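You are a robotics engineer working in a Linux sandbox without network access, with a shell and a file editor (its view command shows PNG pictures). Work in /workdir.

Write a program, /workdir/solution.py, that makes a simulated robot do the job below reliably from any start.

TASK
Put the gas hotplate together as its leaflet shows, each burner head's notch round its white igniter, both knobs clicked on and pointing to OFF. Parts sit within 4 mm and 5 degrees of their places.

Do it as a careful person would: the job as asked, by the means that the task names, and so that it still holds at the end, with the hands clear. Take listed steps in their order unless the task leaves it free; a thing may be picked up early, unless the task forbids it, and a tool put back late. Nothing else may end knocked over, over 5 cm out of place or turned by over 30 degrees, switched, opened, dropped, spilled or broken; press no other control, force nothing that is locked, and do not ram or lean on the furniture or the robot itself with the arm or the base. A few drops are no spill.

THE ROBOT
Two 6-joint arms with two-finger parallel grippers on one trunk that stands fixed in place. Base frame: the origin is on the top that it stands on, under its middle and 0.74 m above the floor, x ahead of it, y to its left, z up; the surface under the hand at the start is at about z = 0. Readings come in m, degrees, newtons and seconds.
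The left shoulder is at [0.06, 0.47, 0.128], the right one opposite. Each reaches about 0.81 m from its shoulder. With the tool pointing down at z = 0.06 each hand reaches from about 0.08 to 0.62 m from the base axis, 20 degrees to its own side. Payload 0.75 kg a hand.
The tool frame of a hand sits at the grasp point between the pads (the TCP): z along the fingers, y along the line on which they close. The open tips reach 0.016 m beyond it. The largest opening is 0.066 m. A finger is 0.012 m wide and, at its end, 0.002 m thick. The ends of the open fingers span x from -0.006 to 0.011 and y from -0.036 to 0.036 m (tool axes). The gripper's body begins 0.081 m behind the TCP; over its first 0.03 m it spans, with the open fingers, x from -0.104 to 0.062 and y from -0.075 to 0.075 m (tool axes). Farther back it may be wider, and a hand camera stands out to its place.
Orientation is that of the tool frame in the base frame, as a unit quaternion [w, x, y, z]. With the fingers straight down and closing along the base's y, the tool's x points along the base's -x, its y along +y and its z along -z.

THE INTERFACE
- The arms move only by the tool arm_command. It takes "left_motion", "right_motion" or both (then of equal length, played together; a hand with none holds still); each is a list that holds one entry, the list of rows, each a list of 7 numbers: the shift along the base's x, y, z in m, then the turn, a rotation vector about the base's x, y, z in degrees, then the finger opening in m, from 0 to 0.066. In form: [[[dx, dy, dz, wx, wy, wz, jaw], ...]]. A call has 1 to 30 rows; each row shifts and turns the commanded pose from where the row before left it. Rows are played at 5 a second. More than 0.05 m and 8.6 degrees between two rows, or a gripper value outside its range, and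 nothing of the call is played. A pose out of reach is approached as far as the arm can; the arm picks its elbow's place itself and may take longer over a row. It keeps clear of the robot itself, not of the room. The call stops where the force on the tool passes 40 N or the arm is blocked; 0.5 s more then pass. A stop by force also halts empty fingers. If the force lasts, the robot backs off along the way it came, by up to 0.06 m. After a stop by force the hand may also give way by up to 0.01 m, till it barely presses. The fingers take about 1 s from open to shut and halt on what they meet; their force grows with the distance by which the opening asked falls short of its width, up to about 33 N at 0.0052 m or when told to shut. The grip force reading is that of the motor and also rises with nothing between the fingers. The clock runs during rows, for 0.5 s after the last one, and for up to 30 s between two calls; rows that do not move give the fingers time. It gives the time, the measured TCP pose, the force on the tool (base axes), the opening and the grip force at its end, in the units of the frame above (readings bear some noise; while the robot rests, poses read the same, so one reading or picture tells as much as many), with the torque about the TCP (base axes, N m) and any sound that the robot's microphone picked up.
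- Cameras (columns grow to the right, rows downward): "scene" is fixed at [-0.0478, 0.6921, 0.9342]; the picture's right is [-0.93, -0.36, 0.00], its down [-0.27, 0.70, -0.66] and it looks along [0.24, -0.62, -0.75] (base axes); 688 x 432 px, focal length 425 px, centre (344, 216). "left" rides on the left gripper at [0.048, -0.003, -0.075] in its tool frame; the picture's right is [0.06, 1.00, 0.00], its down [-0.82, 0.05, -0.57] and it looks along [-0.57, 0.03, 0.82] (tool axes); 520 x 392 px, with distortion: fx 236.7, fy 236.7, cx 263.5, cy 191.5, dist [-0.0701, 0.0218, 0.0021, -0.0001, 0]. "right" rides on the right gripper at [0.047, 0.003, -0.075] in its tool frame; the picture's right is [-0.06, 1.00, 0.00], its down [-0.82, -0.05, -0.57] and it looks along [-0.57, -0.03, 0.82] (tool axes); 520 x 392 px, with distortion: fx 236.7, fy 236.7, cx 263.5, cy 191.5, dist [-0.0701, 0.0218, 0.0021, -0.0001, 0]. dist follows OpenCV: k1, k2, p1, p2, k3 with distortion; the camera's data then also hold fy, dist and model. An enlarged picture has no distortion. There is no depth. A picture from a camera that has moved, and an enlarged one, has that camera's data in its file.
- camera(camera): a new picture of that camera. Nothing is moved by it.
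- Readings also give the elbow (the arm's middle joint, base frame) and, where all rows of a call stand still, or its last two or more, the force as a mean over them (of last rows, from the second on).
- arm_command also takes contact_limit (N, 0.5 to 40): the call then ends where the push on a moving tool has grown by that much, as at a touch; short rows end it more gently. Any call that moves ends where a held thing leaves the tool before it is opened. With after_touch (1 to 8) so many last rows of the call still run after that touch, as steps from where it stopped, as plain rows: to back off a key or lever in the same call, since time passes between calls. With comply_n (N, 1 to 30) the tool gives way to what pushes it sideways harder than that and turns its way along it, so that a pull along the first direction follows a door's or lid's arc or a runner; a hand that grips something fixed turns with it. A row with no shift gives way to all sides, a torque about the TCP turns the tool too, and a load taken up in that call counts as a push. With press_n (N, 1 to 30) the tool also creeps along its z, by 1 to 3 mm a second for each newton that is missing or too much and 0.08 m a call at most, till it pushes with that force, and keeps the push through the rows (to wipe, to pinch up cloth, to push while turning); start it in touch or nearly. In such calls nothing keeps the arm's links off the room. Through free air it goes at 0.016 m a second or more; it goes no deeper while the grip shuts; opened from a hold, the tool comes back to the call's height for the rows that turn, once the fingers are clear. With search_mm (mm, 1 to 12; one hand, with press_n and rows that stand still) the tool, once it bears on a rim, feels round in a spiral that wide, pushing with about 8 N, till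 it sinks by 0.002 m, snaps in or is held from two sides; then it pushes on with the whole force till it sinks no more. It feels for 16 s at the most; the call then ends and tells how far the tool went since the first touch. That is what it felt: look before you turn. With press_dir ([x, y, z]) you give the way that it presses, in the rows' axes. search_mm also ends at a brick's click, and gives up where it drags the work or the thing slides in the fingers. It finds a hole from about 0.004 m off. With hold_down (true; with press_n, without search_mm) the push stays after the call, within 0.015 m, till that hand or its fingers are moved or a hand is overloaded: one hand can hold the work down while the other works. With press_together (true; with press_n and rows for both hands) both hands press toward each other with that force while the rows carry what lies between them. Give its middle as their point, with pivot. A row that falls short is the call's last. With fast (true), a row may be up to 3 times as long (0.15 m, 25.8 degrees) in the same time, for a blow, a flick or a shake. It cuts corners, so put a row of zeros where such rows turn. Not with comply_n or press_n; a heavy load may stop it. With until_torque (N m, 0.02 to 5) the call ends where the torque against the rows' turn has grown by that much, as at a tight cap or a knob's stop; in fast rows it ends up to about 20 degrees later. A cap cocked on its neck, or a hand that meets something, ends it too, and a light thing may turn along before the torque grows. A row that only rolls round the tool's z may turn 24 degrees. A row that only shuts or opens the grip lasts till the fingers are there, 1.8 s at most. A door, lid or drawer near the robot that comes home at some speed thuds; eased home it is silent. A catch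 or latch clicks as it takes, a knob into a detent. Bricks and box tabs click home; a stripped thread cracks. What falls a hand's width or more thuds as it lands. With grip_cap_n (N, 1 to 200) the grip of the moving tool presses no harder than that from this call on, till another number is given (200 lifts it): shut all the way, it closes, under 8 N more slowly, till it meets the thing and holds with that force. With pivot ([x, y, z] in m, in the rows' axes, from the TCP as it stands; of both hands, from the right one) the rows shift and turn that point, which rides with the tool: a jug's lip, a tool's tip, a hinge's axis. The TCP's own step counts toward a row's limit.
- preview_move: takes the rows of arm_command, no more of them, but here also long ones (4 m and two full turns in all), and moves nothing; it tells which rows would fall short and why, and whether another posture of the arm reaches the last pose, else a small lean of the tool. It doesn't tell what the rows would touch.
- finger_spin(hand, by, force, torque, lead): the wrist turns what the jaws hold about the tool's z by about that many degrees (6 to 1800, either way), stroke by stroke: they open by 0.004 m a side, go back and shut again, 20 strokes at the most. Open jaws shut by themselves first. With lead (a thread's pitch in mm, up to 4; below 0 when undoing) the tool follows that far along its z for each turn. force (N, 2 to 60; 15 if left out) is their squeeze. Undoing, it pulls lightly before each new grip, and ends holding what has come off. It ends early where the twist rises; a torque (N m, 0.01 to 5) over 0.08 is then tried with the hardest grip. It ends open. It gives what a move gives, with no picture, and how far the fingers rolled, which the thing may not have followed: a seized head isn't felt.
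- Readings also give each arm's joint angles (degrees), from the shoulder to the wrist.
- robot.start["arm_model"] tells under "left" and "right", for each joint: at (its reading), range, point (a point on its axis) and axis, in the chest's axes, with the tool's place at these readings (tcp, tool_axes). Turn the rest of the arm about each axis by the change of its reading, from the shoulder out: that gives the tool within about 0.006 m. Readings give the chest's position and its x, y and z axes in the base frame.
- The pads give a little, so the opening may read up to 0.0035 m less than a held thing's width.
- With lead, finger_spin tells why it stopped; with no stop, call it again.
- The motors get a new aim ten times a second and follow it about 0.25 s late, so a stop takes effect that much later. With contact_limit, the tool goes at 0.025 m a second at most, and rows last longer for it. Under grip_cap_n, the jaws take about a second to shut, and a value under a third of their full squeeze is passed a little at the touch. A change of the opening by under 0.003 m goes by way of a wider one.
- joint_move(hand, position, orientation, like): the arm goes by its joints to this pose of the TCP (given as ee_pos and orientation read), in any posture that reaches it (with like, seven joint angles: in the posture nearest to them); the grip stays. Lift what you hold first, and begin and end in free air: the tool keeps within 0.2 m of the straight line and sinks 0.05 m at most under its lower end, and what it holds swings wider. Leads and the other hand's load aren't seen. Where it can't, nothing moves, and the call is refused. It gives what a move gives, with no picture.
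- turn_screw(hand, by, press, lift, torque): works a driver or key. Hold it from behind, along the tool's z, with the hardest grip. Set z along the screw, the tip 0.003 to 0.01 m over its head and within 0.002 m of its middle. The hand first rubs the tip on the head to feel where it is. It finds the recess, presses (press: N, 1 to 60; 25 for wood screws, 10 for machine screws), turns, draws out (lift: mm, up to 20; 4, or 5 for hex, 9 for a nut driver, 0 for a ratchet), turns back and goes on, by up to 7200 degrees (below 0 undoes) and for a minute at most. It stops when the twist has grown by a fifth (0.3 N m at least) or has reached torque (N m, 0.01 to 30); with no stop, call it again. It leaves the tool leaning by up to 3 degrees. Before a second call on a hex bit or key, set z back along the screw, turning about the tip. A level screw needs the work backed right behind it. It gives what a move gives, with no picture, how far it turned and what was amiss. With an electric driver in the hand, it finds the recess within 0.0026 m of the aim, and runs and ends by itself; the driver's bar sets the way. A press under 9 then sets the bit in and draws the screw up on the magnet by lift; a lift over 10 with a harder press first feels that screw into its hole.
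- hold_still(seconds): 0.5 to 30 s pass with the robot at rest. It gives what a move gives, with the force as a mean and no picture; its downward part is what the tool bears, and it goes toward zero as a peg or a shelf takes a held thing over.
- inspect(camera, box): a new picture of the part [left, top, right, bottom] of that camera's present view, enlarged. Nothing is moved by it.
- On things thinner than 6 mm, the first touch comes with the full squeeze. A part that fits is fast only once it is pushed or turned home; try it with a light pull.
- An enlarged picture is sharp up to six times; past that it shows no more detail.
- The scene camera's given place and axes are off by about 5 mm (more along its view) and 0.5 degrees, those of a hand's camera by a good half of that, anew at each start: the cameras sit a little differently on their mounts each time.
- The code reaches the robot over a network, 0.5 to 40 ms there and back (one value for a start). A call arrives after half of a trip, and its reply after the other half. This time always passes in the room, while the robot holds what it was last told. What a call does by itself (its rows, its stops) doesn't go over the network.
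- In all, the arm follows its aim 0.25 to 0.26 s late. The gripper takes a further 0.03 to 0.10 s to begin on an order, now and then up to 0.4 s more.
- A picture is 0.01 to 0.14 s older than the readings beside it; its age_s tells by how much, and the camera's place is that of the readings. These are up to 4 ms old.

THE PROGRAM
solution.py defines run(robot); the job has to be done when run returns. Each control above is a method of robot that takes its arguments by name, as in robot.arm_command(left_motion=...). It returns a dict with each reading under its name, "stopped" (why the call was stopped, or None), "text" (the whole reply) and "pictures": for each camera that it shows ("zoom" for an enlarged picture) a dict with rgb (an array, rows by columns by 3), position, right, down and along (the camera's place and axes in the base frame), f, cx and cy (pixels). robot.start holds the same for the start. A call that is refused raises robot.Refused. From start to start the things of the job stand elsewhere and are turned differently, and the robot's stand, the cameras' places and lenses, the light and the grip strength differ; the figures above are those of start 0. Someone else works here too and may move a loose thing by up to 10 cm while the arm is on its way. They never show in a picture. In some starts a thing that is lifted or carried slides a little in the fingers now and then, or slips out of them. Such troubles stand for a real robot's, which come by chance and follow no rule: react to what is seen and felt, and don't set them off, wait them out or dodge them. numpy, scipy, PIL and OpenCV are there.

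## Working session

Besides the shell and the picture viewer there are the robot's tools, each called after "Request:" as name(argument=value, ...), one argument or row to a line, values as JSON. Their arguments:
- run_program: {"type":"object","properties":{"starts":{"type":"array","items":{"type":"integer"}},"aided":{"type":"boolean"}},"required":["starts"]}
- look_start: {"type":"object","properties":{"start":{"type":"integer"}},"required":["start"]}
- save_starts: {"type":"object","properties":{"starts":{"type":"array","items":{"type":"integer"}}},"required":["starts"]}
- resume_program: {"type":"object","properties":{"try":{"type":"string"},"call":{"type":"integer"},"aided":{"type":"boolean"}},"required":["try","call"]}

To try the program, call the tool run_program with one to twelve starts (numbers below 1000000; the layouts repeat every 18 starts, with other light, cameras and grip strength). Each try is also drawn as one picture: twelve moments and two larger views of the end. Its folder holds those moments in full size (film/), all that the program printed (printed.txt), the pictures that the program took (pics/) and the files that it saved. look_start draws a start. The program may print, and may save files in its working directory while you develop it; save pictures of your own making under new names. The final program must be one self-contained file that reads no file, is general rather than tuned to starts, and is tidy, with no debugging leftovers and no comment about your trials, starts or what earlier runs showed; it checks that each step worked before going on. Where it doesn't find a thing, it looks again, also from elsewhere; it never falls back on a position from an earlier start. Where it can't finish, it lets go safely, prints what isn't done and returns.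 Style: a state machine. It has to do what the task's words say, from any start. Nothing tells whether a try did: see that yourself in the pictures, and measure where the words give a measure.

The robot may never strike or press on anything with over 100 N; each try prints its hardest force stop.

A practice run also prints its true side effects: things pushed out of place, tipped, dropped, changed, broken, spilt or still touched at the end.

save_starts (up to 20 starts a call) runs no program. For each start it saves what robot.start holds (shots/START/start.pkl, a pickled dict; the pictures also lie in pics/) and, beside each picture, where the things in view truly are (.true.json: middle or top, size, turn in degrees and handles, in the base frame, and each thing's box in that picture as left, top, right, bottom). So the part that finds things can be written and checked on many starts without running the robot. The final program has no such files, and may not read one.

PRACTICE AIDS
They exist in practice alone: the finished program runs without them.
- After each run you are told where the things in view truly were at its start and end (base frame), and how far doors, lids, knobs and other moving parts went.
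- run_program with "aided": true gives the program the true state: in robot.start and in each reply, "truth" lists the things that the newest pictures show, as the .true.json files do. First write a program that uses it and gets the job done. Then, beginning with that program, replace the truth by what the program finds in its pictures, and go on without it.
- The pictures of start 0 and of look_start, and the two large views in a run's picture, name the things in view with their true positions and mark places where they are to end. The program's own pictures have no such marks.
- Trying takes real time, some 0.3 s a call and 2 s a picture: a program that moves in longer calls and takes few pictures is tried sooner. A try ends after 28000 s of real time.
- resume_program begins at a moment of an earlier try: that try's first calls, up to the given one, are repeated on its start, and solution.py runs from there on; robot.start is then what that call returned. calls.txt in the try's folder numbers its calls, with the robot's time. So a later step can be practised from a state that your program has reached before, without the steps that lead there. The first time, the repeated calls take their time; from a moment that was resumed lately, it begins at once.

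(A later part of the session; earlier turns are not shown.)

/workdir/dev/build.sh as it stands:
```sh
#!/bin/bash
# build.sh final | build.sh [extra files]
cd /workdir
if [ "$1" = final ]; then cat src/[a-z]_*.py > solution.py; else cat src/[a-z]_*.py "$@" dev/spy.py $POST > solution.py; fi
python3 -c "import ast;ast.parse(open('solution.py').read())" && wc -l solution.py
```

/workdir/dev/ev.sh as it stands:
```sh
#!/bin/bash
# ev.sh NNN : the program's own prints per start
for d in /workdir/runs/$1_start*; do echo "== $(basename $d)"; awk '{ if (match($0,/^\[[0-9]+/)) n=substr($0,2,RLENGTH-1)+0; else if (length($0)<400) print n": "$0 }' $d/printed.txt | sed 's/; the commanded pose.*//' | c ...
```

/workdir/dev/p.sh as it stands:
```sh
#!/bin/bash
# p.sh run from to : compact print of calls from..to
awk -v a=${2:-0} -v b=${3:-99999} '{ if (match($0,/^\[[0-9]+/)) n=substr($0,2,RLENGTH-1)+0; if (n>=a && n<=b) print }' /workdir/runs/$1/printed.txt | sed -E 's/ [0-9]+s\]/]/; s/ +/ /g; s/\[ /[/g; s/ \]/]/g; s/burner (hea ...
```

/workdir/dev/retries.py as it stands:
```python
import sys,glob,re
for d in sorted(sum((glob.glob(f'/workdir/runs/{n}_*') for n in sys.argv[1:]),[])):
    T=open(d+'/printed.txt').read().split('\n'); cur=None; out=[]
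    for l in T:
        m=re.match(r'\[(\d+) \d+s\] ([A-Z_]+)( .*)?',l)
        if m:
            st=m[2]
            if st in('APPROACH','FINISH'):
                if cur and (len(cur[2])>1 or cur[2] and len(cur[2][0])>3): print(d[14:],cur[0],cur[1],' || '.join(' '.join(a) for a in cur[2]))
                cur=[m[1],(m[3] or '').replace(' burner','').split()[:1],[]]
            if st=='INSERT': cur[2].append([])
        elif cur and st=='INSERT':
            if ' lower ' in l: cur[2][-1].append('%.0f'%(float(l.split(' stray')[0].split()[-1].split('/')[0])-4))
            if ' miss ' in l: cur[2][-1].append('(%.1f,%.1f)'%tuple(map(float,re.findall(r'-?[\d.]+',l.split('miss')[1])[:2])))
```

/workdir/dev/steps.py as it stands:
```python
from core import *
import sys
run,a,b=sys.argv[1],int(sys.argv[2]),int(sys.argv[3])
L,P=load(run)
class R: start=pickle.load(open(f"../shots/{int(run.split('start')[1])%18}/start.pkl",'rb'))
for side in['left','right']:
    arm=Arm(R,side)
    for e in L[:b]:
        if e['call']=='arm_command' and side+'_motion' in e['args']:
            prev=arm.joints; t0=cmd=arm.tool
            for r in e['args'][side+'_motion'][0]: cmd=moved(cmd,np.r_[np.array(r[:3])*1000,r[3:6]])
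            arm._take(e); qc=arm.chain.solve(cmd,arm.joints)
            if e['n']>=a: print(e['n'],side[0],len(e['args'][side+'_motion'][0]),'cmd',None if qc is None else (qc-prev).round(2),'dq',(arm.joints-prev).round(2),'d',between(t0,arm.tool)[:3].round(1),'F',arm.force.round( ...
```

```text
                                                                                                                                                                                                                                                                                                                                                                                                                                                                                                                                                                                                                                                                                                                                                                                                                                                                                                                                                                                                                                                                                                                                                                                                                                                                                                                                                                                                                                                                                                                                                                                                                                                                                                                                                                                                                                                                                                                                                                                                                                                                                                                                                                                     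                                                                                                                                                                                                                                                                                                                                                                                                             .

start 219: the program ran to its end; ended at 1569 s after 1194 calls; force stops 0; side effects: none; picture: runs/028_start219/film.png
truly, at the start (base frame, m): drip pan middle [0.388, 0.223, 0.01], turned 125.0 degrees; burner head middle [0.411, 0.388, 0.01], turned -156.0 degrees; burner cap middle [0.309, 0.396, 0.008], turned -76.0 degrees; small grate middle [0.443, -0.369, 0.021], turned -67.0 degrees; drip pan middle [0.113, 0.158, 0.01], turned -72.0 degrees; burner head middle [0.572, 0.253, 0.01], turned 88.0 degrees; burner cap middle [0.611, -0.448, 0.008], turned -171.0 degrees; small grate middle [0.08, -0.31, 0.021], turned -84.0 degrees; red knob middle [0.283, -0.489, 0.014], turned 102.0 degrees; red knob middle [0.437, -0.548, 0.014], turned -55.0 degrees; gas hotplate middle [0.348, -0.065, 0.039], turned -90.0 degrees; hotplate leaflet middle [0.642, -0.032, 0.133], turned -92.0 degrees
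truly, at the end (base frame, m): drip pan middle [0.37, 0.021, 0.063], turned 166.0 degrees; burner head middle [0.37, 0.024, 0.072], turned -90.0 degrees; burner cap middle [0.369, 0.024, 0.084], turned 13.0 degrees; small grate middle [0.369, 0.022, 0.078], turned -90.0 degrees; drip pan middle [0.37, -0.153, 0.063], turned -11.0 degrees; burner head middle [0.37, -0.153, 0.072], turned -90.0 degrees; burner cap middle [0.372, -0.153, 0.084], turned -126.0 degrees; small grate middle [0.369, -0.154, 0.078], turned -90.0 degrees; red knob middle [0.262, 0.023, 0.08], turned -90.0 degrees; red knob middle [0.262, -0.153, 0.08], turned -90.0 degrees; linen tray middle [0.375, 0.82, 0.023], turned 0.0 degrees; coffee filter ring middle [0.355, -0.895, 0.013], turned -90.0 degrees
                                                                                                                                                                                                                                                                                                                                                                                                                                                                                                                                                                                                                                                                                                                                                                                                                                                                                                                                                                                                                                                                                                                                                                                                                                                                                                                                                                                                                                                                                                                                                                                                                                                                         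                                                                                                                                                                                                                                                                                                                                                                                                                                                                                                                                                                                                                                                                                                                                                                                                                                                                                                                         .

start 220: the program ran to its end; ended at 1666 s after 1216 calls; force stops 0; side effects: none; picture: runs/028_start220/film.png
truly, at the start (base frame, m): drip pan middle [0.585, 0.221, 0.01], turned 54.0 degrees; burner head middle [0.344, 0.178, 0.01], turned -167.0 degrees; burner cap middle [0.517, 0.419, 0.008], turned -2.0 degrees; small grate middle [0.396, -0.341, 0.021], turned -98.0 degrees; drip pan middle [0.103, 0.204, 0.01], turned 44.0 degrees; burner head middle [0.23, 0.384, 0.01], turned 35.0 degrees; burner cap middle [0.265, -0.376, 0.008], turned 82.0 degrees; small grate middle [0.132, -0.287, 0.021], turned 171.0 degrees; red knob middle [0.316, -0.467, 0.014], turned 5.0 degrees; red knob middle [0.215, -0.525, 0.014], turned 70.0 degrees; gas hotplate middle [0.349, -0.065, 0.039], turned -90.0 degrees; hotplate leaflet middle [0.633, -0.149, 0.133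], turned -85.0 degrees
truly, at the end (base frame, m): drip pan middle [0.369, -0.151, 0.063], turned 11.0 degrees; burner head middle [0.37, -0.153, 0.072], turned -91.0 degrees; burner cap middle [0.37, 0.025, 0.084], turned -136.0 degrees; small grate middle [0.369, 0.023, 0.078], turned -90.0 degrees; drip pan middle [0.37, 0.024, 0.063], turned 16.0 degrees; burner head middle [0.37, 0.024, 0.072], turned -90.0 degrees; burner cap middle [0.37, -0.152, 0.084], turned 127.0 degrees; small grate middle [0.369, -0.154, 0.078], turned 90.0 degrees; red knob middle [0.262, 0.023, 0.08], turned -90.0 degrees; red knob middle [0.262, -0.153, 0.08], turned -90.0 degrees; linen tray middle [0.375, 0.82, 0.023], turned 0.0 degrees; coffee filter ring middle [0.355, -0.895, 0.013], turned -90.0 degrees
                                                                                                                                                                                                                                                                                                                                                                                                                                                                                                                                                                                                                                                                                                                                                                                                                                                                                                                                                                                                                                                                                                                                                                                                                                                                                                                                                                                                                                                                                                                                                                                                                                                    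                                                                                                                                                                                                                                                                                                                                                                                                                                                                                                                                                                                                                                                                                                                                                                                                                                                                                                                                              .

start 221: the program ran to its end; ended at 1823 s after 1425 calls; force stops 0; side effects: none; picture: runs/028_start221/film.png
truly, at the start (base frame, m): drip pan middle [0.521, 0.338, 0.01], turned -58.0 degrees; burner head middle [0.495, 0.526, 0.01], turned 161.0 degrees; burner cap middle [0.381, 0.564, 0.008], turned -67.0 degrees; small grate middle [0.468, -0.293, 0.021], turned -112.0 degrees; drip pan middle [0.207, 0.325, 0.01], turned -130.0 degrees; burner head middle [0.216, 0.544, 0.01], turned -144.0 degrees; burner cap middle [0.38, -0.478, 0.008], turned 31.0 degrees; small grate middle [0.183, -0.266, 0.021], turned -71.0 degrees; red knob middle [0.315, -0.345, 0.014], turned 148.0 degrees; red knob middle [0.245, -0.42, 0.014], turned -62.0 degrees; gas hotplate middle [0.348, 0.035, 0.039], turned -90.0 degrees; hotplate leaflet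 middle [0.639, 0.026, 0.133], turned -91.0 degrees
truly, at the end (base frame, m): drip pan middle [0.369, -0.052, 0.063], turned -3.0 degrees; burner head middle [0.37, 0.122, 0.072], turned -90.0 degrees; burner cap middle [0.37, 0.122, 0.084], turned -128.0 degrees; small grate middle [0.371, -0.052, 0.078], turned -90.0 degrees; drip pan middle [0.369, 0.123, 0.063], turned -136.0 degrees; burner head middle [0.37, -0.053, 0.072], turned -91.0 degrees; burner cap middle [0.371, -0.054, 0.084], turned 77.0 degrees; small grate middle [0.37, 0.123, 0.078], turned -90.0 degrees; red knob middle [0.262, 0.123, 0.08], turned -90.0 degrees; red knob middle [0.262, -0.053, 0.08], turned -90.0 degrees; coffee filter ring middle [0.355, -0.795, 0.013], turned -90.0 degrees; coffee basket middle [0.405, -0.915, 0.023], turned -90.0 degrees; linen tray middle [0.375, 0.92, 0.023], turned 0.0 degrees; pump stem middle [0.285, -0.985, 0.08], turned -90.0 degrees
                                                                                                                                                                                                                                                                                                                                                                                                                                                                                                                                                                                                                                                                                                                                                                                                                                                                                                                                                                                                                                                                                                                                                                                                                                                                                                                                                                                                                                                                                    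                                                                                                                                                                                                                                                                                                                                                                                                                                                                                                                                                                                                                                                                                                                                                                                                                                                                                                                                                                                                                                                                                                              .

start 222: the program ran to its end; ended at 1693 s after 1308 calls; force stops 0; side effects: none; picture: runs/028_start222/film.png
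truly, at the start (base frame, m): drip pan middle [0.578, 0.313, 0.01], turned 43.0 degrees; burner head middle [0.552, 0.459, 0.01], turned 112.0 degrees; burner cap middle [0.215, 0.478, 0.008], turned 83.0 degrees; small grate middle [0.439, -0.297, 0.021], turned -82.0 degrees; drip pan middle [0.2, 0.315, 0.01], turned -134.0 degrees; burner head middle [0.342, 0.402, 0.01], turned 50.0 degrees; burner cap middle [0.542, -0.5, 0.008], turned 6.0 degrees; small grate middle [0.252, -0.342, 0.021], turned 93.0 degrees; red knob middle [0.59, -0.372, 0.014], turned 19.0 degrees; red knob middle [0.311, -0.524, 0.014], turned 155.0 degrees; gas hotplate middle [0.349, -0.015, 0.039], turned -90.0 degrees; hotplate leaflet middle [0.636, -0.002, 0.133], turned -89.0 degrees
truly, at the end (base frame, m): drip pan middle [0.37, -0.103, 0.063], turned -8.0 degrees; burner head middle [0.371, -0.103, 0.072], turned -92.0 degrees; burner cap middle [0.371, 0.073, 0.084], turned 38.0 degrees; small grate middle [0.369, 0.074, 0.078], turned 0.0 degrees; drip pan middle [0.37, 0.072, 0.063], turned -131.0 degrees; burner head middle [0.37, 0.074, 0.072], turned -89.0 degrees; burner cap middle [0.371, -0.102, 0.084], turned 51.0 degrees; small grate middle [0.369, -0.104, 0.078], turned -180.0 degrees; red knob middle [0.262, 0.073, 0.08], turned -90.0 degrees; red knob middle [0.262, -0.103, 0.08], turned -90.0 degrees; coffee filter ring middle [0.355, -0.845, 0.013], turned -90.0 degrees; linen tray middle [0.375, 0.87, 0.023], turned 0.0 degrees; coffee basket middle [0.405, -0.965, 0.023], turned -90.0 degrees
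                                                                                                                                                                                                                                                                                                                                                                                                                                                                                                                                                                                                                                                                                                                                                                                                                                                                                                                                                                                                                                                                                                                                                                                                                                                                                                                                                                                                                                                                                                                                                                                                                                                                                                                                                                                                                                                                                                                                                                                                                                                                                                                                                                                                                                                                                                                                                                                                                                                                                                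                                                                                                  .
```

```bash
cd /workdir; dev/ev.sh 028; python3 dev/retries.py 028; python3 dev/margins.py 028; grep -h " calib " runs/028_*/printed.txt | cut -c1-40
```

```text
== 028_start211
1303: real 1776 s, cpu 92 s, pictures 336
== 028_start212
1230: real 1692 s, cpu 86 s, pictures 334
== 028_start213
1316: real 1716 s, cpu 89 s, pictures 336
== 028_start214
225: APPROACH: the drip pan is not where it was
324: GRASP: stopped in row 1 (right hand): the held thing left the tool
1047: CARRY: stopped in row 1 (right hand): the held thing left the tool
1170: ALIGN: something is in the way of the hand
1279: GRASP: stopped in row 3 (left hand): the held thing left the tool
1672: real 2006 s, cpu 126 s, pictures 415
== 028_start215
1256: real 1770 s, cpu 98 s, pictures 335
== 028_start216
1279: real 1697 s, cpu 92 s, pictures 342
== 028_start217
1292: real 1714 s, cpu 101 s, pictures 342
== 028_start218
1283: real 1791 s, cpu 105 s, pictures 343
== 028_start219
1193: real 1659 s, cpu 94 s, pictures 326
== 028_start220
514: GRASP: stopped in row 3 (right hand): the held thing left the tool
1215: real 1680 s, cpu 105 s, pictures 320
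== 028_start221
126: CARRY: stopped in row 7 (left hand): the held thing left the tool
343: GRASP: stopped in row 3 (left hand): the held thing left the tool
861: CARRY: stopped in row 1 (right hand): the held thing left the tool
988: PUT_DOWN: stopped in row 6 (right hand): the held thing left the tool
1423: real 1800 s, cpu 117 s, pictures 390
== 028_start222
1307: real 1711 s, cpu 92 s, pictures 339
028_start221 680 ['cap'] 5 3 (0.3,-0.1) || 0 (0.6,1.1)
drip pan 24 xy [1.4 2.2 2.2] yaw [24] tilt 0.0
burner head 24 xy [1. 1. 1.] yaw [11 11  2] tilt 0.0
burner cap 24 xy [1.4 2.  2.2] yaw [24] tilt 0.0
small grate 24 xy [1.4 1.4 1.4] yaw [24] tilt 0.0
red knob 24 xy [0. 0. 0.] yaw [24] tilt 0.0
head twist err 0.0 0.5 1.1 measured mean -0.08 0.78
[[10, 16], [11, 16], [10, 15], [11, 16], [13, 15], [11, 13], [10, 14], [10, 16], [14, 16], [13, 17], [12, 16], [11, 16]]
[50 99s] calib 14 miss 0.41 plate [371.2
[49 100s] calib 14 miss 0.47 plate [316.
[49 100s] calib 14 miss 0.32 plate [375.
[50 102s] calib 13 miss 0.41 plate [374.
[50 102s] calib 14 miss 0.28 plate [370.
[49 100s] calib 14 miss 0.45 plate [367.
[50 101s] calib 14 miss 0.33 plate [371.
[49 102s] calib 12 miss 0.44 plate [368.
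[50 101s] calib 14 miss 0.39 plate [374.
[54 109s] calib 14 miss 0.39 plate [373.
[50 101s] calib 14 miss 0.47 plate [369.
[49 101s] calib 14 miss 0.51 plate [371.
```

```bash
cd /workdir; W=260 dev/p.sh 028_start214 1040 1260 | cut -c1-260 | head -70; python3 dev/steps.py 028_start214 1160 1172 | cut -c1-220; W=200 dev/p.sh 028_start220 0 56 | cut -c1-250
```

```text
[1044] rise 0.0/9 1.9/-7 3.6/-8 7.8/-8 14.7/-8 25.6/-7 stray 1.14
[1045] load grate True sup 0.84 0.84 1 at [267.1 -301.8 25.9] d [-0. 0.3 -0.2 0.1 -0. -0.1] | T [7.1 2.2 -0.1] yaw 0.0 tilt 0
[1045] grip vs plan [-0.5 -0.3 -1.1 0. -0.4 -0.2] gap 39.9
[1045] CARRY
[1046] REPLY {'heard': 'thud'}
[1047] REPLY {'stopped in row 1 (right hand)': 'the held thing left the tool; the commanded pose is now the measured one'}
CARRY: stopped in row 1 (right hand): the held thing left the tool; the commanded pose is now the measured one
[1047] RECOVER
[1054] rise 0.0/1 0.8/-3 3.0/-3 7.0/-3 13.8/-4 25.9/-3 stray 0.79
[1054] SURVEY
[1057] meas grate sup 0.89 396 at [315.7 -292.1 0.2] yaw 46.3 tilt 0.3 d [2.4 3.5 0.2 0.2 0.2 1.3] | T [6.8 2.8 0.2] yaw 0.3 tilt 0
[1057] ADD grate [315.7 -292.1 0.2] tilt 0 | T [6.8 2.8 0.2] yaw 0.3 tilt 0
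[1057] CHOOSE
[1058] plate moved False sup 0.77 1672 [1.24 -1.34 -1.29 -0.02 -0.11 -0.]
[1058] APPROACH grate right burner 0 from [316. -292. 0.] to [138. 50. 0.] cost 5.36 lean 5 yaws -134 -180
[1060] meas grate sup 0.89 326 at [315.7 -291.8 0.9] yaw 46.2 tilt 0.1 d [-0. 0.3 0.8 -0.2 -0.1 -0.1] | T [6.7 3.2 0.9] yaw 0.2 tilt 0
[1065] meas grate sup 0.89 270 at [315.8 -292.1 0.5] yaw 46.2 tilt 0.2 d [0.1 -0.3 -0.4 -0.2 -0.1 0.] | T [6.8 2.9 0.5] yaw 0.2 tilt 0
[1071] meas grate sup 0.86 233 at [315.8 -292.1 0.8] yaw 46.2 tilt 0.0 d [0. 0. 0.3 -0. -0. -0.] | T [6.8 2.9 0.8] yaw 0.2 tilt 0
[1071] GRASP
[1089] lower 17.6/1 15.8/3 13.7/3 11.8/2 10.1/2 8.3/2 6.7/3 4.9/2 2.7/2 0.3/2 0.1/2 stray 1.52
[1096] rise 0.0/3 0.2/-7 3.4/-6 6.5/-7 13.4/-7 24.9/-7 stray 1.66
[1097] load grate True sup 0.87 0.87 1 at [316.5 -291. 25.4] d [0. 0.3 -0.3 0.3 -0.1 -0.1] | T [7.4 2.8 0.4] yaw 0.1 tilt 0
[1097] grip vs plan [-0.3 -0.2 -1. -0. -0.4 0.] gap 39.9
[1097] CARRY
[1099] PUT_DOWN
[1100] load grate True sup 0.83 0.83 1 at [138.1 47.3 119.7] d [0. 0. 0.1 0.1 -0.1 0.] | T [4.9 0.6 -2.3] yaw 0.6 tilt 1
[1114] lower 19.0/-2 16.8/-1 15.0/-1 14.3/-1 12.6/-1 10.8/-1 9.1/-1 8.3/6 stray 0.71
[1114] miss [-0.05 -0.68 1.76 0.12 -0.02 0.08] gap 39.9
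[1114] RELEASE
[1120] rise 0.0/0 3.5/-3 8.3/-3 17.7/-3 28.7/-3 stray 1.67
[1120] VERIFY
[1122] meas grate sup 0.91 285 at [137.2 51.1 -2.1] yaw 0.1 tilt 0.3 d [-0.8 1.1 -2.1 -0.3 -0.1 -0.2] | T [5.2 0.2 -2.1] yaw 0.1 tilt 0
[1122] off target [-0.8 1.1 -2.1 -0.3 -0.1 -0.2] seated 0
[1122] CHOOSE
[1123] plate moved False sup 0.73 1410 [1.9 -1.99 -1.93 -0.01 -0.17 0.01]
[1123] APPROACH grate left burner 1 from [137. 51. -2.] to [374. 76. 56.] cost 3.42 lean 5 yaws -180 -180
[1127] meas grate sup 0.9 327 at [136.8 52.4 0.4] yaw 0.0 tilt 0.1 d [-0.5 1.3 2.5 0.3 0.2 -0.1] | T [4.8 1.4 0.4] yaw 0.0 tilt 0
[1132] meas grate sup 0.88 293 at [136.6 52.3 0.5] yaw 0.1 tilt 0.1 d [-0.2 -0. 0.1 0.1 -0.1 0.1] | T [4.6 1.3 0.5] yaw 0.1 tilt 0
[1137] meas grate sup 0.83 242 at [136.3 52.2 0.6] yaw 0.1 tilt 0.0 d [-0.3 -0.2 0.1 0. -0. 0.] | T [4.3 1.2 0.6] yaw 0.1 tilt 0
[1137] GRASP
[1150] lower 20.0/1 19.1/2 17.9/2 15.3/2 13.8/2 11.3/2 9.2/2 8.2/3 6.5/2 5.0/2 2.6/3 0.9/2 0.4/2 -1.4/2 stray 1.2
[1159] rise 0.0/5 0.4/-6 0.5/-6 2.1/-7 4.9/-8 10.1/-7 19.3/-7 25.0/-7 stray 1.24
[1160] load grate True sup 0.84 0.84 1 at [136.7 51.8 25.6] d [0.2 0.8 0.1 -0.3 -0.1 0.] | T [3.7 1.9 0.6] yaw 0.0 tilt 0
[1160] grip vs plan [-0.4 -0.1 -2.2 0.7 -0. -0.1] gap 39.7
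[1160] CARRY
[1162] ALIGN
[1164] load grate True sup 0.85 0.85 1 at [373.7 73.6 110.2] d [0.3 0. -0.3 0.1 0.1 0.1] | T [4.9 2.6 -1.8] yaw 0.0 tilt 0
[1164] grip vs plan [-0.7 -0.1 -1.9 0.6 0.1 -0.1] gap 39.7
[1164] bearings True 2 sup 0.79 921 [-0.3 -0.56 0.92 0.1 0.02 0.2]
[1170] load grate True sup 0.87 0.87 1 at [374. 73.8 79.9] d [-0.2 -1.2 1.2 -2.3 0.1 -0.] | T [5. 1.7 -0.1] yaw 0.2 tilt 3
[1170] grip vs plan [-0.5 -1.4 -3. 2.9 0.1 -0.1] gap 39.5
[1170] bearings True 2 sup 0.78 747 [0.12 0.72 -0.45 -0.19 -0.17 -0.27]
ALIGN: something is in the way of the hand
[1177] RECOVER
[1178] SET_ASIDE
[1183] rise 0.0/1 3.2/-6 4.3/-7 7.7/-7 10.1/-6 10.7/-7 stray 1.34
[1183] CARRY
[1185] PUT_DOWN
[1186] load grate True sup 0.68 0.83 5 at [301.7 322.9 111.8] d [0.2 -5.2 5.6 -11.9 0. 0.5] | T [4.4 3.5 -1.7] yaw 0.4 tilt 14
[1201] lower 19.0/-1 17.5/-1 15.3/-1 13.1/-1 11.5/-1 9.9/-1 9.3/7 stray 1.38
[1201] miss [1.06 -0.48 0.67 0.1 0.31 0.23] gap 35.0
[1201] RELEASE
[1207] rise 0.0/0 7.0/-4 13.7/-4 25.3/-4 30.0/-4 stray 1.23
[1207] VERIFY
[1209] meas grate sup 0.89 280 at [299. 331.4 -1.4] yaw 0.1 tilt 0.3 d [-1. 1.4 -1.4 0.3 -0.1 -0.2] | T [5. 3.3 -1.4] yaw 0.1 tilt 0
[1209] off target [-1. 1.4 -1.4 0.3 -0.1 -0.2] seated 0
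[1209] CHOOSE
[1210] plate moved False sup 0.79 1399 [0.52 -0.43 -0.53 0. -0.07 0.]
[1210] CHECK
[1212] bearings True 1 sup 0.91 256 [-0.09 -0.25 0.55 0.01 0.11 0.04]
[0] LOCATE
[9] leaflet (array([650., -130., 0.]), -86)
[9] CALIBRATE
[54] calib 14 miss 0.39 plate [373.27 -62.15 64. 0. 0. 0.26] (array([-0.5, -0.1, 0.2, -0.1, 0.2, -0.4]), array([-3. , -2.9, -0.1, -0.1, -0. , 0.])) (array([-0.4, -0.6, 0.5, 2.1, -1.9, -1.4]), array([0
[55] scene camera False [(0.84, 549), (0.84, 549), (0.62, 269)] [0. 0. 0. 0. 0. 0.]Traceback (most recent call last):
  File "/workdir/dev/steps.py", line 5, in <module>
    class R: start=pickle.load(open(f"../shots/{int(run.split('start')[1])%18}/start.pkl",'rb'))
  File "/workdir/dev/steps.py", line 5, in R
    class R: start=pickle.load(open(f"../shots/{int(run.split('start')[1])%18}/start.pkl",'rb'))
                               ~~~~^^^^^^^^^^^^^^^^^^^^^^^^^^^^^^^^^^^^^^^^^^^^^^^^^^^^^^^^^^^^
FileNotFoundError: [Errno 2] No such file or directory: '../shots/16/start.pkl'
```

```bash
cd /workdir; dev/build.sh final; awk 'length>100' solution.py | wc -l; cp solution.py dev/final_029.py
```

```text
2122 solution.py
0
```

Request:
run_program(
  starts=[223,224,225,226,227,228,229,230,231,232,233,234],
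)

```text
start 223: the program ran to its end; ended at 1854 s after 1448 calls; force stops 0; side effects: none; picture: runs/029_start223/film.png
truly, at the start (base frame, m): drip pan middle [0.47, 0.383, 0.01], turned -87.0 degrees; burner head middle [0.462, 0.543, 0.01], turned -65.0 degrees; burner cap middle [0.226, 0.468, 0.008], turned -105.0 degrees; small grate middle [0.364, -0.237, 0.021], turned 85.0 degrees; drip pan middle [0.069, 0.188, 0.01], turned -1.0 degrees; burner head middle [0.186, 0.563, 0.01], turned -24.0 degrees; burner cap middle [0.224, -0.468, 0.008], turned 140.0 degrees; small grate middle [0.187, -0.261, 0.021], turned 170.0 degrees; red knob middle [0.408, -0.393, 0.014], turned 128.0 degrees; red knob middle [0.477, -0.389, 0.014], turned -48.0 degrees; gas hotplate middle [0.298, 0.035, 0.039], turned -90.0 degrees; hotplate leaflet middle [0.559, -0.034, 0.133], turned -89.0 degrees
truly, at the end (base frame, m): drip pan middle [0.321, -0.054, 0.063], turned 133.0 degrees; burner head middle [0.319, 0.123, 0.072], turned -91.0 degrees; burner cap middle [0.318, 0.123, 0.084], turned 179.0 degrees; small grate middle [0.319, -0.054, 0.078], turned -180.0 degrees; drip pan middle [0.319, 0.121, 0.063], turned 41.0 degrees; burner head middle [0.319, -0.053, 0.072], turned -90.0 degrees; burner cap middle [0.318, -0.053, 0.084], turned -158.0 degrees; small grate middle [0.321, 0.124, 0.078], turned 180.0 degrees; red knob middle [0.212, -0.053, 0.08], turned -90.0 degrees; red knob middle [0.212, 0.123, 0.08], turned -90.0 degrees; coffee filter ring middle [0.305, -0.795, 0.013], turned -90.0 degrees; coffee basket middle [0.355, -0.915, 0.023], turned -90.0 degrees; linen tray middle [0.325, 0.92, 0.023], turned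 0.0 degrees; pump stem middle [0.235, -0.985, 0.08], turned -90.0 degrees
CARRY: stopped in row 6 (left hand): the held thing left the tool; the commanded pose is now the measured one
CARRY: stopped in row 6 (left hand): the held thing left the tool; the commanded pose is now the measured one

start 224: the program ran to its end; ended at 1673 s after 1282 calls; force stops 0; side effects: none; picture: runs/029_start224/film.png
truly, at the start (base frame, m): drip pan middle [0.359, 0.375, 0.01], turned -84.0 degrees; burner head middle [0.501, 0.357, 0.01], turned -66.0 degrees; burner cap middle [0.2, 0.474, 0.008], turned 123.0 degrees; small grate middle [0.534, -0.296, 0.021], turned -20.0 degrees; drip pan middle [0.031, 0.267, 0.01], turned 178.0 degrees; burner head middle [0.331, 0.544, 0.01], turned -29.0 degrees; burner cap middle [0.336, -0.287, 0.008], turned 53.0 degrees; small grate middle [0.093, -0.282, 0.021], turned 124.0 degrees; red knob middle [0.251, -0.448, 0.014], turned 136.0 degrees; red knob middle [0.398, -0.39, 0.014], turned -118.0 degrees; hotplate leaflet middle [0.583, 0.041, 0.133], turned -92.0 degrees; gas hotplate middle [0.298, 0.035, 0.039], turned -90.0 degrees; coffee filter ring middle [0.305, -0.795, 0.013], turned -90.0 degrees
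truly, at the end (base frame, m): drip pan middle [0.321, 0.124, 0.063], turned -115.0 degrees; burner head middle [0.32, -0.053, 0.072], turned -90.0 degrees; burner cap middle [0.321, 0.122, 0.084], turned 48.0 degrees; small grate middle [0.319, 0.124, 0.078], turned 90.0 degrees; drip pan middle [0.321, -0.055, 0.063], turned -78.0 degrees; burner head middle [0.32, 0.123, 0.072], turned -89.0 degrees; burner cap middle [0.321, -0.054, 0.084], turned 83.0 degrees; small grate middle [0.319, -0.054, 0.078], turned -180.0 degrees; red knob middle [0.212, 0.123, 0.08], turned -90.0 degrees; red knob middle [0.212, -0.053, 0.08], turned -90.0 degrees; coffee filter ring middle [0.305, -0.795, 0.013], turned -90.0 degrees; coffee basket middle [0.355, -0.915, 0.023], turned -90.0 degrees; linen tray middle [0.325, 0.92, 0.023], turned 0.0 degrees; pump stem middle [0.235, -0.985, 0.08], turned -90.0 degrees

start 225: the program ran to its end; ended at 33 s after 1 calls; force stops 0; side effects: none; picture: runs/029_start225/film.png
truly, at the start (base frame, m): drip pan middle [0.434, 0.264, 0.01], turned -105.0 degrees; burner head middle [0.409, 0.437, 0.01], turned 40.0 degrees; burner cap middle [0.117, 0.092, 0.008], turned -153.0 degrees; small grate middle [0.546, -0.394, 0.021], turned -44.0 degrees; drip pan middle [0.263, 0.233, 0.01], turned 111.0 degrees; burner head middle [0.239, 0.438, 0.01], turned -54.0 degrees; burner cap middle [0.339, -0.503, 0.008], turned -125.0 degrees; small grate middle [0.328, -0.352, 0.021], turned -97.0 degrees; red knob middle [0.269, -0.606, 0.014], turned 21.0 degrees; red knob middle [0.189, -0.402, 0.014], turned 149.0 degrees; gas hotplate middle [0.348, -0.065, 0.039], turned -90.0 degrees; hotplate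 leaflet middle [0.629, -0.027, 0.133], turned -87.0 degrees
truly, at the end (base frame, m): drip pan middle [0.434, 0.264, 0.01], turned -105.0 degrees; burner head middle [0.409, 0.437, 0.01], turned 40.0 degrees; burner cap middle [0.117, 0.092, 0.008], turned -153.0 degrees; small grate middle [0.546, -0.394, 0.021], turned -44.0 degrees; drip pan middle [0.263, 0.233, 0.01], turned 111.0 degrees; burner head middle [0.239, 0.438, 0.01], turned -54.0 degrees; burner cap middle [0.339, -0.503, 0.008], turned -125.0 degrees; small grate middle [0.328, -0.352, 0.021], turned -97.0 degrees; red knob middle [0.269, -0.606, 0.014], turned 21.0 degrees; red knob middle [0.189, -0.402, 0.014], turned 149.0 degrees; gas hotplate middle [0.348, -0.065, 0.039], turned -90.0 degrees; hotplate leaflet middle [0.629, -0.027, 0.133], turned -87.0 degrees; coffee filter ring middle [0.355, -0.895, 0.013], turned -90.0 degrees
LOCATE: no clear way for the hand
LOCATE: no clear way for the hand
LOCATE: no clear way for the hand
LOCATE: no clear way for the hand
LOCATE: no clear way for the hand
LOCATE: no clear way for the hand
LOCATE: no clear way for the hand
LOCATE: no clear way for the hand
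LOCATE: no clear way for the hand
LOCATE: no clear way for the hand
LOCATE: no clear way for the hand
LOCATE: no clear way for the hand
LOCATE: no clear way for the hand
LOCATE: no clear way for the hand
LOCATE: no clear way for the hand
LOCATE: no clear way for the hand
LOCATE: no clear way for the hand
LOCATE: no clear way for the hand
LOCATE: no clear way for the hand
LOCATE: no clear way for the hand
LOCATE: no clear way for the hand
LOCATE: no clear way for the hand
LOCATE: no clear way for the hand
LOCATE: no clear way for the hand
LOCATE: no clear way for the hand
FINISH, left hand: no clear way for the hand
Not done: the left drip pan.
Not done: the right drip pan.
Not done: the left burner head.
Not done: the right burner head.
Not done: the left burner cap.
Not done: the right burner cap.
Not done: the left grate.
Not done: the right grate.
Not done: the left knob.
Not done: the right knob.

start 226: the program ran to its end; ended at 1899 s after 1465 calls; force stops 0; side effects: none; picture: runs/029_start226/film.png
truly, at the start (base frame, m): drip pan middle [0.434, 0.31, 0.01], turned -88.0 degrees; burner head middle [0.638, 0.353, 0.01], turned -120.0 degrees; burner cap middle [0.309, 0.469, 0.008], turned 167.0 degrees; small grate middle [0.44, -0.304, 0.021], turned 159.0 degrees; drip pan middle [0.128, 0.242, 0.01], turned 109.0 degrees; burner head middle [0.43, 0.476, 0.01], turned -132.0 degrees; burner cap middle [0.296, -0.509, 0.008], turned 53.0 degrees; small grate middle [0.141, -0.206, 0.021], turned 88.0 degrees; red knob middle [0.609, -0.325, 0.014], turned -89.0 degrees; red knob middle [0.291, -0.402, 0.014], turned -59.0 degrees; gas hotplate middle [0.349, -0.015, 0.039], turned -90.0 degrees; hotplate leaflet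 middle [0.632, 0.043, 0.133], turned -86.0 degrees
truly, at the end (base frame, m): drip pan middle [0.371, 0.073, 0.063], turned -93.0 degrees; burner head middle [0.371, -0.103, 0.072], turned -92.0 degrees; burner cap middle [0.37, 0.073, 0.084], turned 122.0 degrees; small grate middle [0.369, -0.103, 0.078], turned 180.0 degrees; drip pan middle [0.368, -0.102, 0.063], turned 169.0 degrees; burner head middle [0.37, 0.072, 0.072], turned -92.0 degrees; burner cap middle [0.372, -0.102, 0.084], turned 109.0 degrees; small grate middle [0.369, 0.074, 0.078], turned 0.0 degrees; red knob middle [0.262, 0.073, 0.08], turned -90.0 degrees; red knob middle [0.262, -0.103, 0.08], turned -90.0 degrees; coffee filter ring middle [0.355, -0.845, 0.013], turned -90.0 degrees; linen tray middle [0.375, 0.87, 0.023], turned 0.0 degrees; coffee basket middle [0.405, -0.965, 0.023], turned -90.0 degrees
CARRY: stopped in row 6 (right hand): the held thing left the tool; the commanded pose is now the measured one
GRASP: stopped in row 3 (right hand): the held thing left the tool; the commanded pose is now the measured one

start 227: the program ran to its end; ended at 1608 s after 1249 calls; force stops 0; side effects: none; picture: runs/029_start227/film.png
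truly, at the start (base frame, m): drip pan middle [0.393, 0.312, 0.01], turned -111.0 degrees; burner head middle [0.565, 0.33, 0.01], turned -7.0 degrees; burner cap middle [0.525, 0.432, 0.008], turned 67.0 degrees; small grate middle [0.47, -0.306, 0.021], turned 152.0 degrees; drip pan middle [0.077, 0.241, 0.01], turned -106.0 degrees; burner head middle [0.438, 0.539, 0.01], turned -169.0 degrees; burner cap middle [0.437, -0.488, 0.008], turned -74.0 degrees; small grate middle [0.145, -0.257, 0.021], turned -179.0 degrees; red knob middle [0.335, -0.447, 0.014], turned 178.0 degrees; red knob middle [0.203, -0.409, 0.014], turned -56.0 degrees; gas hotplate middle [0.348, 0.035, 0.039], turned -90.0 degrees; hotplate leaflet middle [0.618, 0.037, 0.133], turned -93.0 degrees
truly, at the end (base frame, m): drip pan middle [0.371, 0.123, 0.063], turned -146.0 degrees; burner head middle [0.37, -0.052, 0.072], turned -90.0 degrees; burner cap middle [0.372, 0.123, 0.084], turned 22.0 degrees; small grate middle [0.369, 0.124, 0.078], turned -90.0 degrees; drip pan middle [0.37, -0.052, 0.063], turned -3.0 degrees; burner head middle [0.37, 0.123, 0.072], turned -92.0 degrees; burner cap middle [0.371, -0.052, 0.084], turned -14.0 degrees; small grate middle [0.369, -0.054, 0.078], turned 180.0 degrees; red knob middle [0.262, -0.053, 0.08], turned -90.0 degrees; red knob middle [0.262, 0.123, 0.08], turned -90.0 degrees; coffee filter ring middle [0.355, -0.795, 0.013], turned -90.0 degrees; coffee basket middle [0.405, -0.915, 0.023], turned -90.0 degrees; linen tray middle [0.375, 0.92, 0.023], turned 0.0 degrees; pump stem middle [0.285, -0.985, 0.08], turned -90.0 degrees

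start 228: the program ran to its end; ended at 1623 s after 1278 calls; force stops 0; side effects: none; picture: runs/029_start228/film.png
truly, at the start (base frame, m): drip pan middle [0.422, 0.252, 0.01], turned -87.0 degrees; burner head middle [0.585, 0.421, 0.01], turned -115.0 degrees; burner cap middle [0.31, 0.3, 0.008], turned 152.0 degrees; small grate middle [0.414, -0.355, 0.021], turned -88.0 degrees; drip pan middle [0.306, 0.47, 0.01], turned 90.0 degrees; burner head middle [0.479, 0.493, 0.01], turned 16.0 degrees; burner cap middle [0.245, -0.486, 0.008], turned -102.0 degrees; small grate middle [0.237, -0.336, 0.021], turned -171.0 degrees; red knob middle [0.468, -0.495, 0.014], turned -19.0 degrees; red knob middle [0.333, -0.471, 0.014], turned -164.0 degrees; gas hotplate middle [0.348, -0.015, 0.039], turned -90.0 degrees; hotplate leaflet middle [0.63, 0.106, 0.133], turned -87.0 degrees
truly, at the end (base frame, m): drip pan middle [0.368, -0.101, 0.063], turned -79.0 degrees; burner head middle [0.37, -0.103, 0.072], turned -90.0 degrees; burner cap middle [0.371, 0.073, 0.084], turned 138.0 degrees; small grate middle [0.369, -0.104, 0.078], turned 0.0 degrees; drip pan middle [0.372, 0.073, 0.063], turned 27.0 degrees; burner head middle [0.37, 0.073, 0.072], turned -89.0 degrees; burner cap middle [0.371, -0.102, 0.084], turned -27.0 degrees; small grate middle [0.369, 0.074, 0.078], turned 90.0 degrees; red knob middle [0.262, -0.103, 0.08], turned -90.0 degrees; red knob middle [0.262, 0.073, 0.08], turned -90.0 degrees; coffee filter ring middle [0.355, -0.845, 0.013], turned -90.0 degrees; linen tray middle [0.375, 0.87, 0.023], turned 0.0 degrees; coffee basket middle [0.405, -0.965, 0.023], turned -90.0 degrees

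start 229: the program ran to its end; ended at 1893 s after 1453 calls; force stops 0; side effects: none; picture: runs/029_start229/film.png
truly, at the start (base frame, m): drip pan middle [0.384, 0.325, 0.01], turned -64.0 degrees; burner head middle [0.242, 0.351, 0.01], turned -129.0 degrees; burner cap middle [0.422, 0.534, 0.008], turned -43.0 degrees; small grate middle [0.469, -0.352, 0.021], turned 6.0 degrees; drip pan middle [0.626, 0.289, 0.01], turned 147.0 degrees; burner head middle [0.332, 0.513, 0.01], turned -176.0 degrees; burner cap middle [0.592, -0.34, 0.008], turned -178.0 degrees; small grate middle [0.233, -0.366, 0.021], turned 80.0 degrees; red knob middle [0.399, -0.47, 0.014], turned 168.0 degrees; red knob middle [0.418, -0.548, 0.014], turned 119.0 degrees; gas hotplate middle [0.348, -0.015, 0.039], turned -90.0 degrees; hotplate leaflet middle [0.61, -0.04, 0.133], turned -96.0 degrees
truly, at the end (base frame, m): drip pan middle [0.369, 0.073, 0.063], turned -84.0 degrees; burner head middle [0.37, -0.103, 0.072], turned -90.0 degrees; burner cap middle [0.371, 0.073, 0.084], turned -103.0 degrees; small grate middle [0.369, -0.104, 0.078], turned 0.0 degrees; drip pan middle [0.371, -0.104, 0.063], turned 79.0 degrees; burner head middle [0.37, 0.073, 0.072], turned -90.0 degrees; burner cap middle [0.371, -0.102, 0.084], turned -42.0 degrees; small grate middle [0.369, 0.074, 0.078], turned -90.0 degrees; red knob middle [0.262, 0.073, 0.08], turned -90.0 degrees; red knob middle [0.262, -0.103, 0.08], turned -90.0 degrees; coffee filter ring middle [0.355, -0.845, 0.013], turned -90.0 degrees; linen tray middle [0.375, 0.87, 0.023], turned 0.0 degrees; coffee basket middle [0.405, -0.965, 0.023], turned -90.0 degrees
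APPROACH: the drip pan is not where it was
CARRY: stopped in row 14 (right hand): the held thing left the tool; the commanded pose is now the measured one

start 230: the program ran to its end; ended at 1560 s after 1217 calls; force stops 0; side effects: none; picture: runs/029_start230/film.png
truly, at the start (base frame, m): drip pan middle [0.401, 0.331, 0.01], turned -84.0 degrees; burner head middle [0.536, 0.392, 0.01], turned -163.0 degrees; burner cap middle [0.061, 0.259, 0.008], turned 165.0 degrees; small grate middle [0.412, -0.277, 0.021], turned -89.0 degrees; drip pan middle [0.251, 0.361, 0.01], turned -104.0 degrees; burner head middle [0.435, 0.464, 0.01], turned 40.0 degrees; burner cap middle [0.541, -0.41, 0.008], turned -39.0 degrees; small grate middle [0.222, -0.303, 0.021], turned -98.0 degrees; red knob middle [0.254, -0.48, 0.014], turned -101.0 degrees; red knob middle [0.435, -0.408, 0.014], turned -46.0 degrees; gas hotplate middle [0.298, 0.035, 0.039], turned -90.0 degrees; hotplate leaflet middle [0.579, 0.022, 0.133], turned -89.0 degrees
truly, at the end (base frame, m): drip pan middle [0.32, -0.051, 0.063], turned -55.0 degrees; burner head middle [0.32, -0.052, 0.072], turned -90.0 degrees; burner cap middle [0.32, 0.124, 0.084], turned -150.0 degrees; small grate middle [0.32, -0.054, 0.078], turned -90.0 degrees; drip pan middle [0.321, 0.124, 0.063], turned -116.0 degrees; burner head middle [0.32, 0.124, 0.072], turned -89.0 degrees; burner cap middle [0.321, -0.052, 0.084], turned 6.0 degrees; small grate middle [0.321, 0.123, 0.078], turned -90.0 degrees; red knob middle [0.212, -0.053, 0.08], turned -90.0 degrees; red knob middle [0.212, 0.123, 0.08], turned -90.0 degrees; coffee filter ring middle [0.305, -0.795, 0.013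], turned -90.0 degrees; coffee basket middle [0.355, -0.915, 0.023], turned -90.0 degrees; linen tray middle [0.325, 0.92, 0.023], turned 0.0 degrees; pump stem middle [0.235, -0.985, 0.08], turned -90.0 degrees

start 231: the program ran to its end; ended at 1661 s after 1286 calls; force stops 0; side effects: none; picture: runs/029_start231/film.png
truly, at the start (base frame, m): drip pan middle [0.459, 0.263, 0.01], turned -82.0 degrees; burner head middle [0.536, 0.395, 0.01], turned 40.0 degrees; burner cap middle [0.23, 0.462, 0.008], turned -51.0 degrees; small grate middle [0.535, -0.378, 0.021], turned 168.0 degrees; drip pan middle [0.289, 0.336, 0.01], turned 109.0 degrees; burner head middle [0.431, 0.424, 0.01], turned -57.0 degrees; burner cap middle [0.401, -0.277, 0.008], turned 18.0 degrees; small grate middle [0.231, -0.361, 0.021], turned 12.0 degrees; red knob middle [0.238, -0.495, 0.014], turned 106.0 degrees; red knob middle [0.381, -0.436, 0.014], turned -130.0 degrees; gas hotplate middle [0.348, -0.015, 0.039], turned -90.0 degrees; hotplate leaflet middle [0.608, -0.057, 0.133], turned -89.0 degrees
truly, at the end (base frame, m): drip pan middle [0.37, -0.102, 0.063], turned -68.0 degrees; burner head middle [0.37, 0.074, 0.072], turned -90.0 degrees; burner cap middle [0.371, 0.074, 0.084], turned -96.0 degrees; small grate middle [0.369, 0.074, 0.078], turned -90.0 degrees; drip pan middle [0.372, 0.073, 0.063], turned 60.0 degrees; burner head middle [0.371, -0.103, 0.072], turned -90.0 degrees; burner cap middle [0.372, -0.103, 0.084], turned -12.0 degrees; small grate middle [0.369, -0.104, 0.078], turned 90.0 degrees; red knob middle [0.262, 0.073, 0.08], turned -90.0 degrees; red knob middle [0.262, -0.103, 0.08], turned -90.0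 degrees; coffee filter ring middle [0.355, -0.845, 0.013], turned -90.0 degrees; linen tray middle [0.375, 0.87, 0.023], turned 0.0 degrees; coffee basket middle [0.405, -0.965, 0.023], turned -90.0 degrees

start 232: the program ran to its end; ended at 1974 s after 1504 calls; force stops 0; side effects: none; picture: runs/029_start232/film.png
truly, at the start (base frame, m): drip pan middle [0.44, 0.385, 0.01], turned 177.0 degrees; burner head middle [0.323, 0.35, 0.01], turned 85.0 degrees; burner cap middle [0.334, 0.512, 0.008], turned -154.0 degrees; small grate middle [0.48, -0.326, 0.021], turned -86.0 degrees; drip pan middle [0.15, 0.305, 0.01], turned -74.0 degrees; burner head middle [0.457, 0.521, 0.01], turned -18.0 degrees; burner cap middle [0.498, -0.452, 0.008], turned -60.0 degrees; small grate middle [0.259, -0.303, 0.021], turned -108.0 degrees; red knob middle [0.373, -0.481, 0.014], turned 75.0 degrees; red knob middle [0.573, -0.53, 0.014], turned -46.0 degrees; gas hotplate middle [0.349, -0.015, 0.039], turned -90.0 degrees; coffee filter ring middle [0.355, -0.845, 0.013], turned -90.0 degrees; hotplate leaflet middle [0.587, 0.071, 0.133], turned -90.0 degrees; coffee basket middle [0.405, -0.965, 0.023], turned -90.0 degrees; pump stem middle [0.285, -1.035, 0.08], turned -90.0 degrees
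truly, at the end (base frame, m): drip pan middle [0.369, -0.103, 0.063], turned 170.0 degrees; burner head middle [0.37, 0.073, 0.072], turned -90.0 degrees; burner cap middle [0.37, 0.072, 0.084], turned 131.0 degrees; small grate middle [0.37, 0.074, 0.078], turned 0.0 degrees; drip pan middle [0.371, 0.074, 0.063], turned -73.0 degrees; burner head middle [0.371, -0.103, 0.072], turned -90.0 degrees; burner cap middle [0.372, -0.102, 0.084], turned 60.0 degrees; small grate middle [0.37, -0.103, 0.078], turned -91.0 degrees; red knob middle [0.262, -0.103, 0.08], turned -90.0 degrees; red knob middle [0.262, 0.073, 0.08], turned -91.0 degrees; coffee filter ring middle [0.355, -0.845, 0.013], turned -90.0 degrees; linen tray middle [0.375, 0.87, 0.023], turned 0.0 degrees; coffee basket middle [0.405, -0.965, 0.023], turned -90.0 degrees
CARRY: stopped in row 1 (right hand): the held thing left the tool; the commanded pose is now the measured one
CARRY: stopped in row 14 (right hand): the held thing left the tool; the commanded pose is now the measured one
CARRY: stopped in row 9 (right hand): the held thing left the tool; the commanded pose is now the measured one

start 233: the program ran to its end; ended at 1644 s after 1287 calls; force stops 0; side effects: none; picture: runs/029_start233/film.png
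truly, at the start (base frame, m): drip pan middle [0.46, 0.339, 0.01], turned -76.0 degrees; burner head middle [0.666, 0.382, 0.01], turned 69.0 degrees; burner cap middle [0.278, 0.474, 0.008], turned 168.0 degrees; small grate middle [0.496, -0.304, 0.021], turned -160.0 degrees; drip pan middle [0.187, 0.338, 0.01], turned 15.0 degrees; burner head middle [0.367, 0.483, 0.01], turned 111.0 degrees; burner cap middle [0.379, -0.442, 0.008], turned -125.0 degrees; small grate middle [0.153, -0.245, 0.021], turned 3.0 degrees; red knob middle [0.503, -0.116, 0.014], turned -92.0 degrees; red knob middle [0.21, -0.407, 0.014], turned 75.0 degrees; coffee filter ring middle [0.355, -0.795, 0.013], turned -90.0 degrees; coffee basket middle [0.405, -0.915, 0.023], turned -90.0 degrees; gas hotplate middle [0.348, 0.035, 0.039], turned -90.0 degrees
truly, at the end (base frame, m): drip pan middle [0.37, -0.053, 0.063], turned -27.0 degrees; burner head middle [0.37, -0.054, 0.072], turned -91.0 degrees; burner cap middle [0.371, 0.122, 0.084], turned 124.0 degrees; small grate middle [0.369, 0.124, 0.078], turned -180.0 degrees; drip pan middle [0.371, 0.122, 0.063], turned -1.0 degrees; burner head middle [0.37, 0.123, 0.072], turned -90.0 degrees; burner cap middle [0.37, -0.054, 0.084], turned -64.0 degrees; small grate middle [0.369, -0.054, 0.078], turned 0.0 degrees; red knob middle [0.262, 0.123, 0.08], turned -90.0 degrees; red knob middle [0.262, -0.053, 0.08], turned -90.0 degrees; coffee filter ring middle [0.355, -0.795, 0.013], turned -90.0 degrees; coffee basket middle [0.405, -0.915, 0.023], turned -90.0 degrees; linen tray middle [0.375, 0.92, 0.023], turned 0.0 degrees; pump stem middle [0.285, -0.985, 0.08], turned -90.0 degrees
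APPROACH: the burner head is not where it was

start 234: the program ran to its end; ended at 1724 s after 1287 calls; force stops 0; side effects: none; picture: runs/029_start234/film.png
truly, at the start (base frame, m): drip pan middle [0.322, 0.287, 0.01], turned -104.0 degrees; burner head middle [0.559, 0.274, 0.01], turned 105.0 degrees; burner cap middle [0.224, 0.405, 0.008], turned 44.0 degrees; small grate middle [0.467, -0.318, 0.021], turned -85.0 degrees; drip pan middle [0.073, 0.15, 0.01], turned 154.0 degrees; burner head middle [0.432, 0.439, 0.01], turned 114.0 degrees; burner cap middle [0.512, -0.448, 0.008], turned -166.0 degrees; small grate middle [0.213, -0.3, 0.021], turned -102.0 degrees; red knob middle [0.189, -0.445, 0.014], turned -50.0 degrees; red knob middle [0.334, -0.464, 0.014], turned -134.0 degrees; gas hotplate middle [0.349, -0.015, 0.039], turned -90.0 degrees; hotplate leaflet middle [0.642, -0.011, 0.133], turned -93.0 degrees
truly, at the end (base frame, m): drip pan middle [0.37, 0.072, 0.063], turned -108.0 degrees; burner head middle [0.37, -0.102, 0.072], turned -89.0 degrees; burner cap middle [0.371, 0.074, 0.084], turned 13.0 degrees; small grate middle [0.369, -0.103, 0.078], turned -90.0 degrees; drip pan middle [0.37, -0.103, 0.063], turned -173.0 degrees; burner head middle [0.37, 0.074, 0.072], turned -88.0 degrees; burner cap middle [0.37, -0.101, 0.084], turned -61.0 degrees; small grate middle [0.369, 0.074, 0.078], turned 90.0 degrees; red knob middle [0.262, 0.073, 0.08], turned -90.0 degrees; red knob middle [0.262, -0.103, 0.08], turned -90.0 degrees; coffee filter ring middle [0.355, -0.845, 0.013], turned -90.0 degrees; linen tray middle [0.375, 0.87, 0.023], turned 0.0 degrees; coffee basket middle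 [0.405, -0.965, 0.023], turned -90.0 degrees
```

Request:
save_starts(
  starts=[225,300,301,302,303,304,305,306,307,308,309,310,311,312,313,314,315,316,317,318],
)

```text
shots/225: start.pkl, pics/000_scene.true.json, pics/000_right.true.json, pics/000_left.true.json
shots/300: start.pkl, pics/000_scene.true.json, pics/000_right.true.json, pics/000_left.true.json
shots/301: start.pkl, pics/000_scene.true.json, pics/000_right.true.json, pics/000_left.true.json
shots/302: start.pkl, pics/000_scene.true.json, pics/000_right.true.json, pics/000_left.true.json
shots/303: start.pkl, pics/000_scene.true.json, pics/000_right.true.json, pics/000_left.true.json
shots/304: start.pkl, pics/000_scene.true.json, pics/000_right.true.json, pics/000_left.true.json
shots/305: start.pkl, pics/000_scene.true.json, pics/000_right.true.json, pics/000_left.true.json
shots/306: start.pkl, pics/000_scene.true.json, pics/000_right.true.json, pics/000_left.true.json
shots/307: start.pkl, pics/000_scene.true.json, pics/000_right.true.json, pics/000_left.true.json
shots/308: start.pkl, pics/000_scene.true.json, pics/000_right.true.json, pics/000_left.true.json
shots/309: start.pkl, pics/000_scene.true.json, pics/000_right.true.json, pics/000_left.true.json
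shots/310: start.pkl, pics/000_scene.true.json, pics/000_right.true.json, pics/000_left.true.json
shots/311: start.pkl, pics/000_scene.true.json, pics/000_right.true.json, pics/000_left.true.json
shots/312: start.pkl, pics/000_scene.true.json, pics/000_right.true.json, pics/000_left.true.json
shots/313: start.pkl, pics/000_scene.true.json, pics/000_right.true.json, pics/000_left.true.json
shots/314: start.pkl, pics/000_scene.true.json, pics/000_right.true.json, pics/000_left.true.json
shots/315: start.pkl, pics/000_scene.true.json, pics/000_right.true.json, pics/000_left.true.json
shots/316: start.pkl, pics/000_scene.true.json, pics/000_right.true.json, pics/000_left.true.json
shots/317: start.pkl, pics/000_scene.true.json, pics/000_right.true.json, pics/000_left.true.json
shots/318: start.pkl, pics/000_scene.true.json, pics/000_right.true.json, pics/000_left.true.json
```

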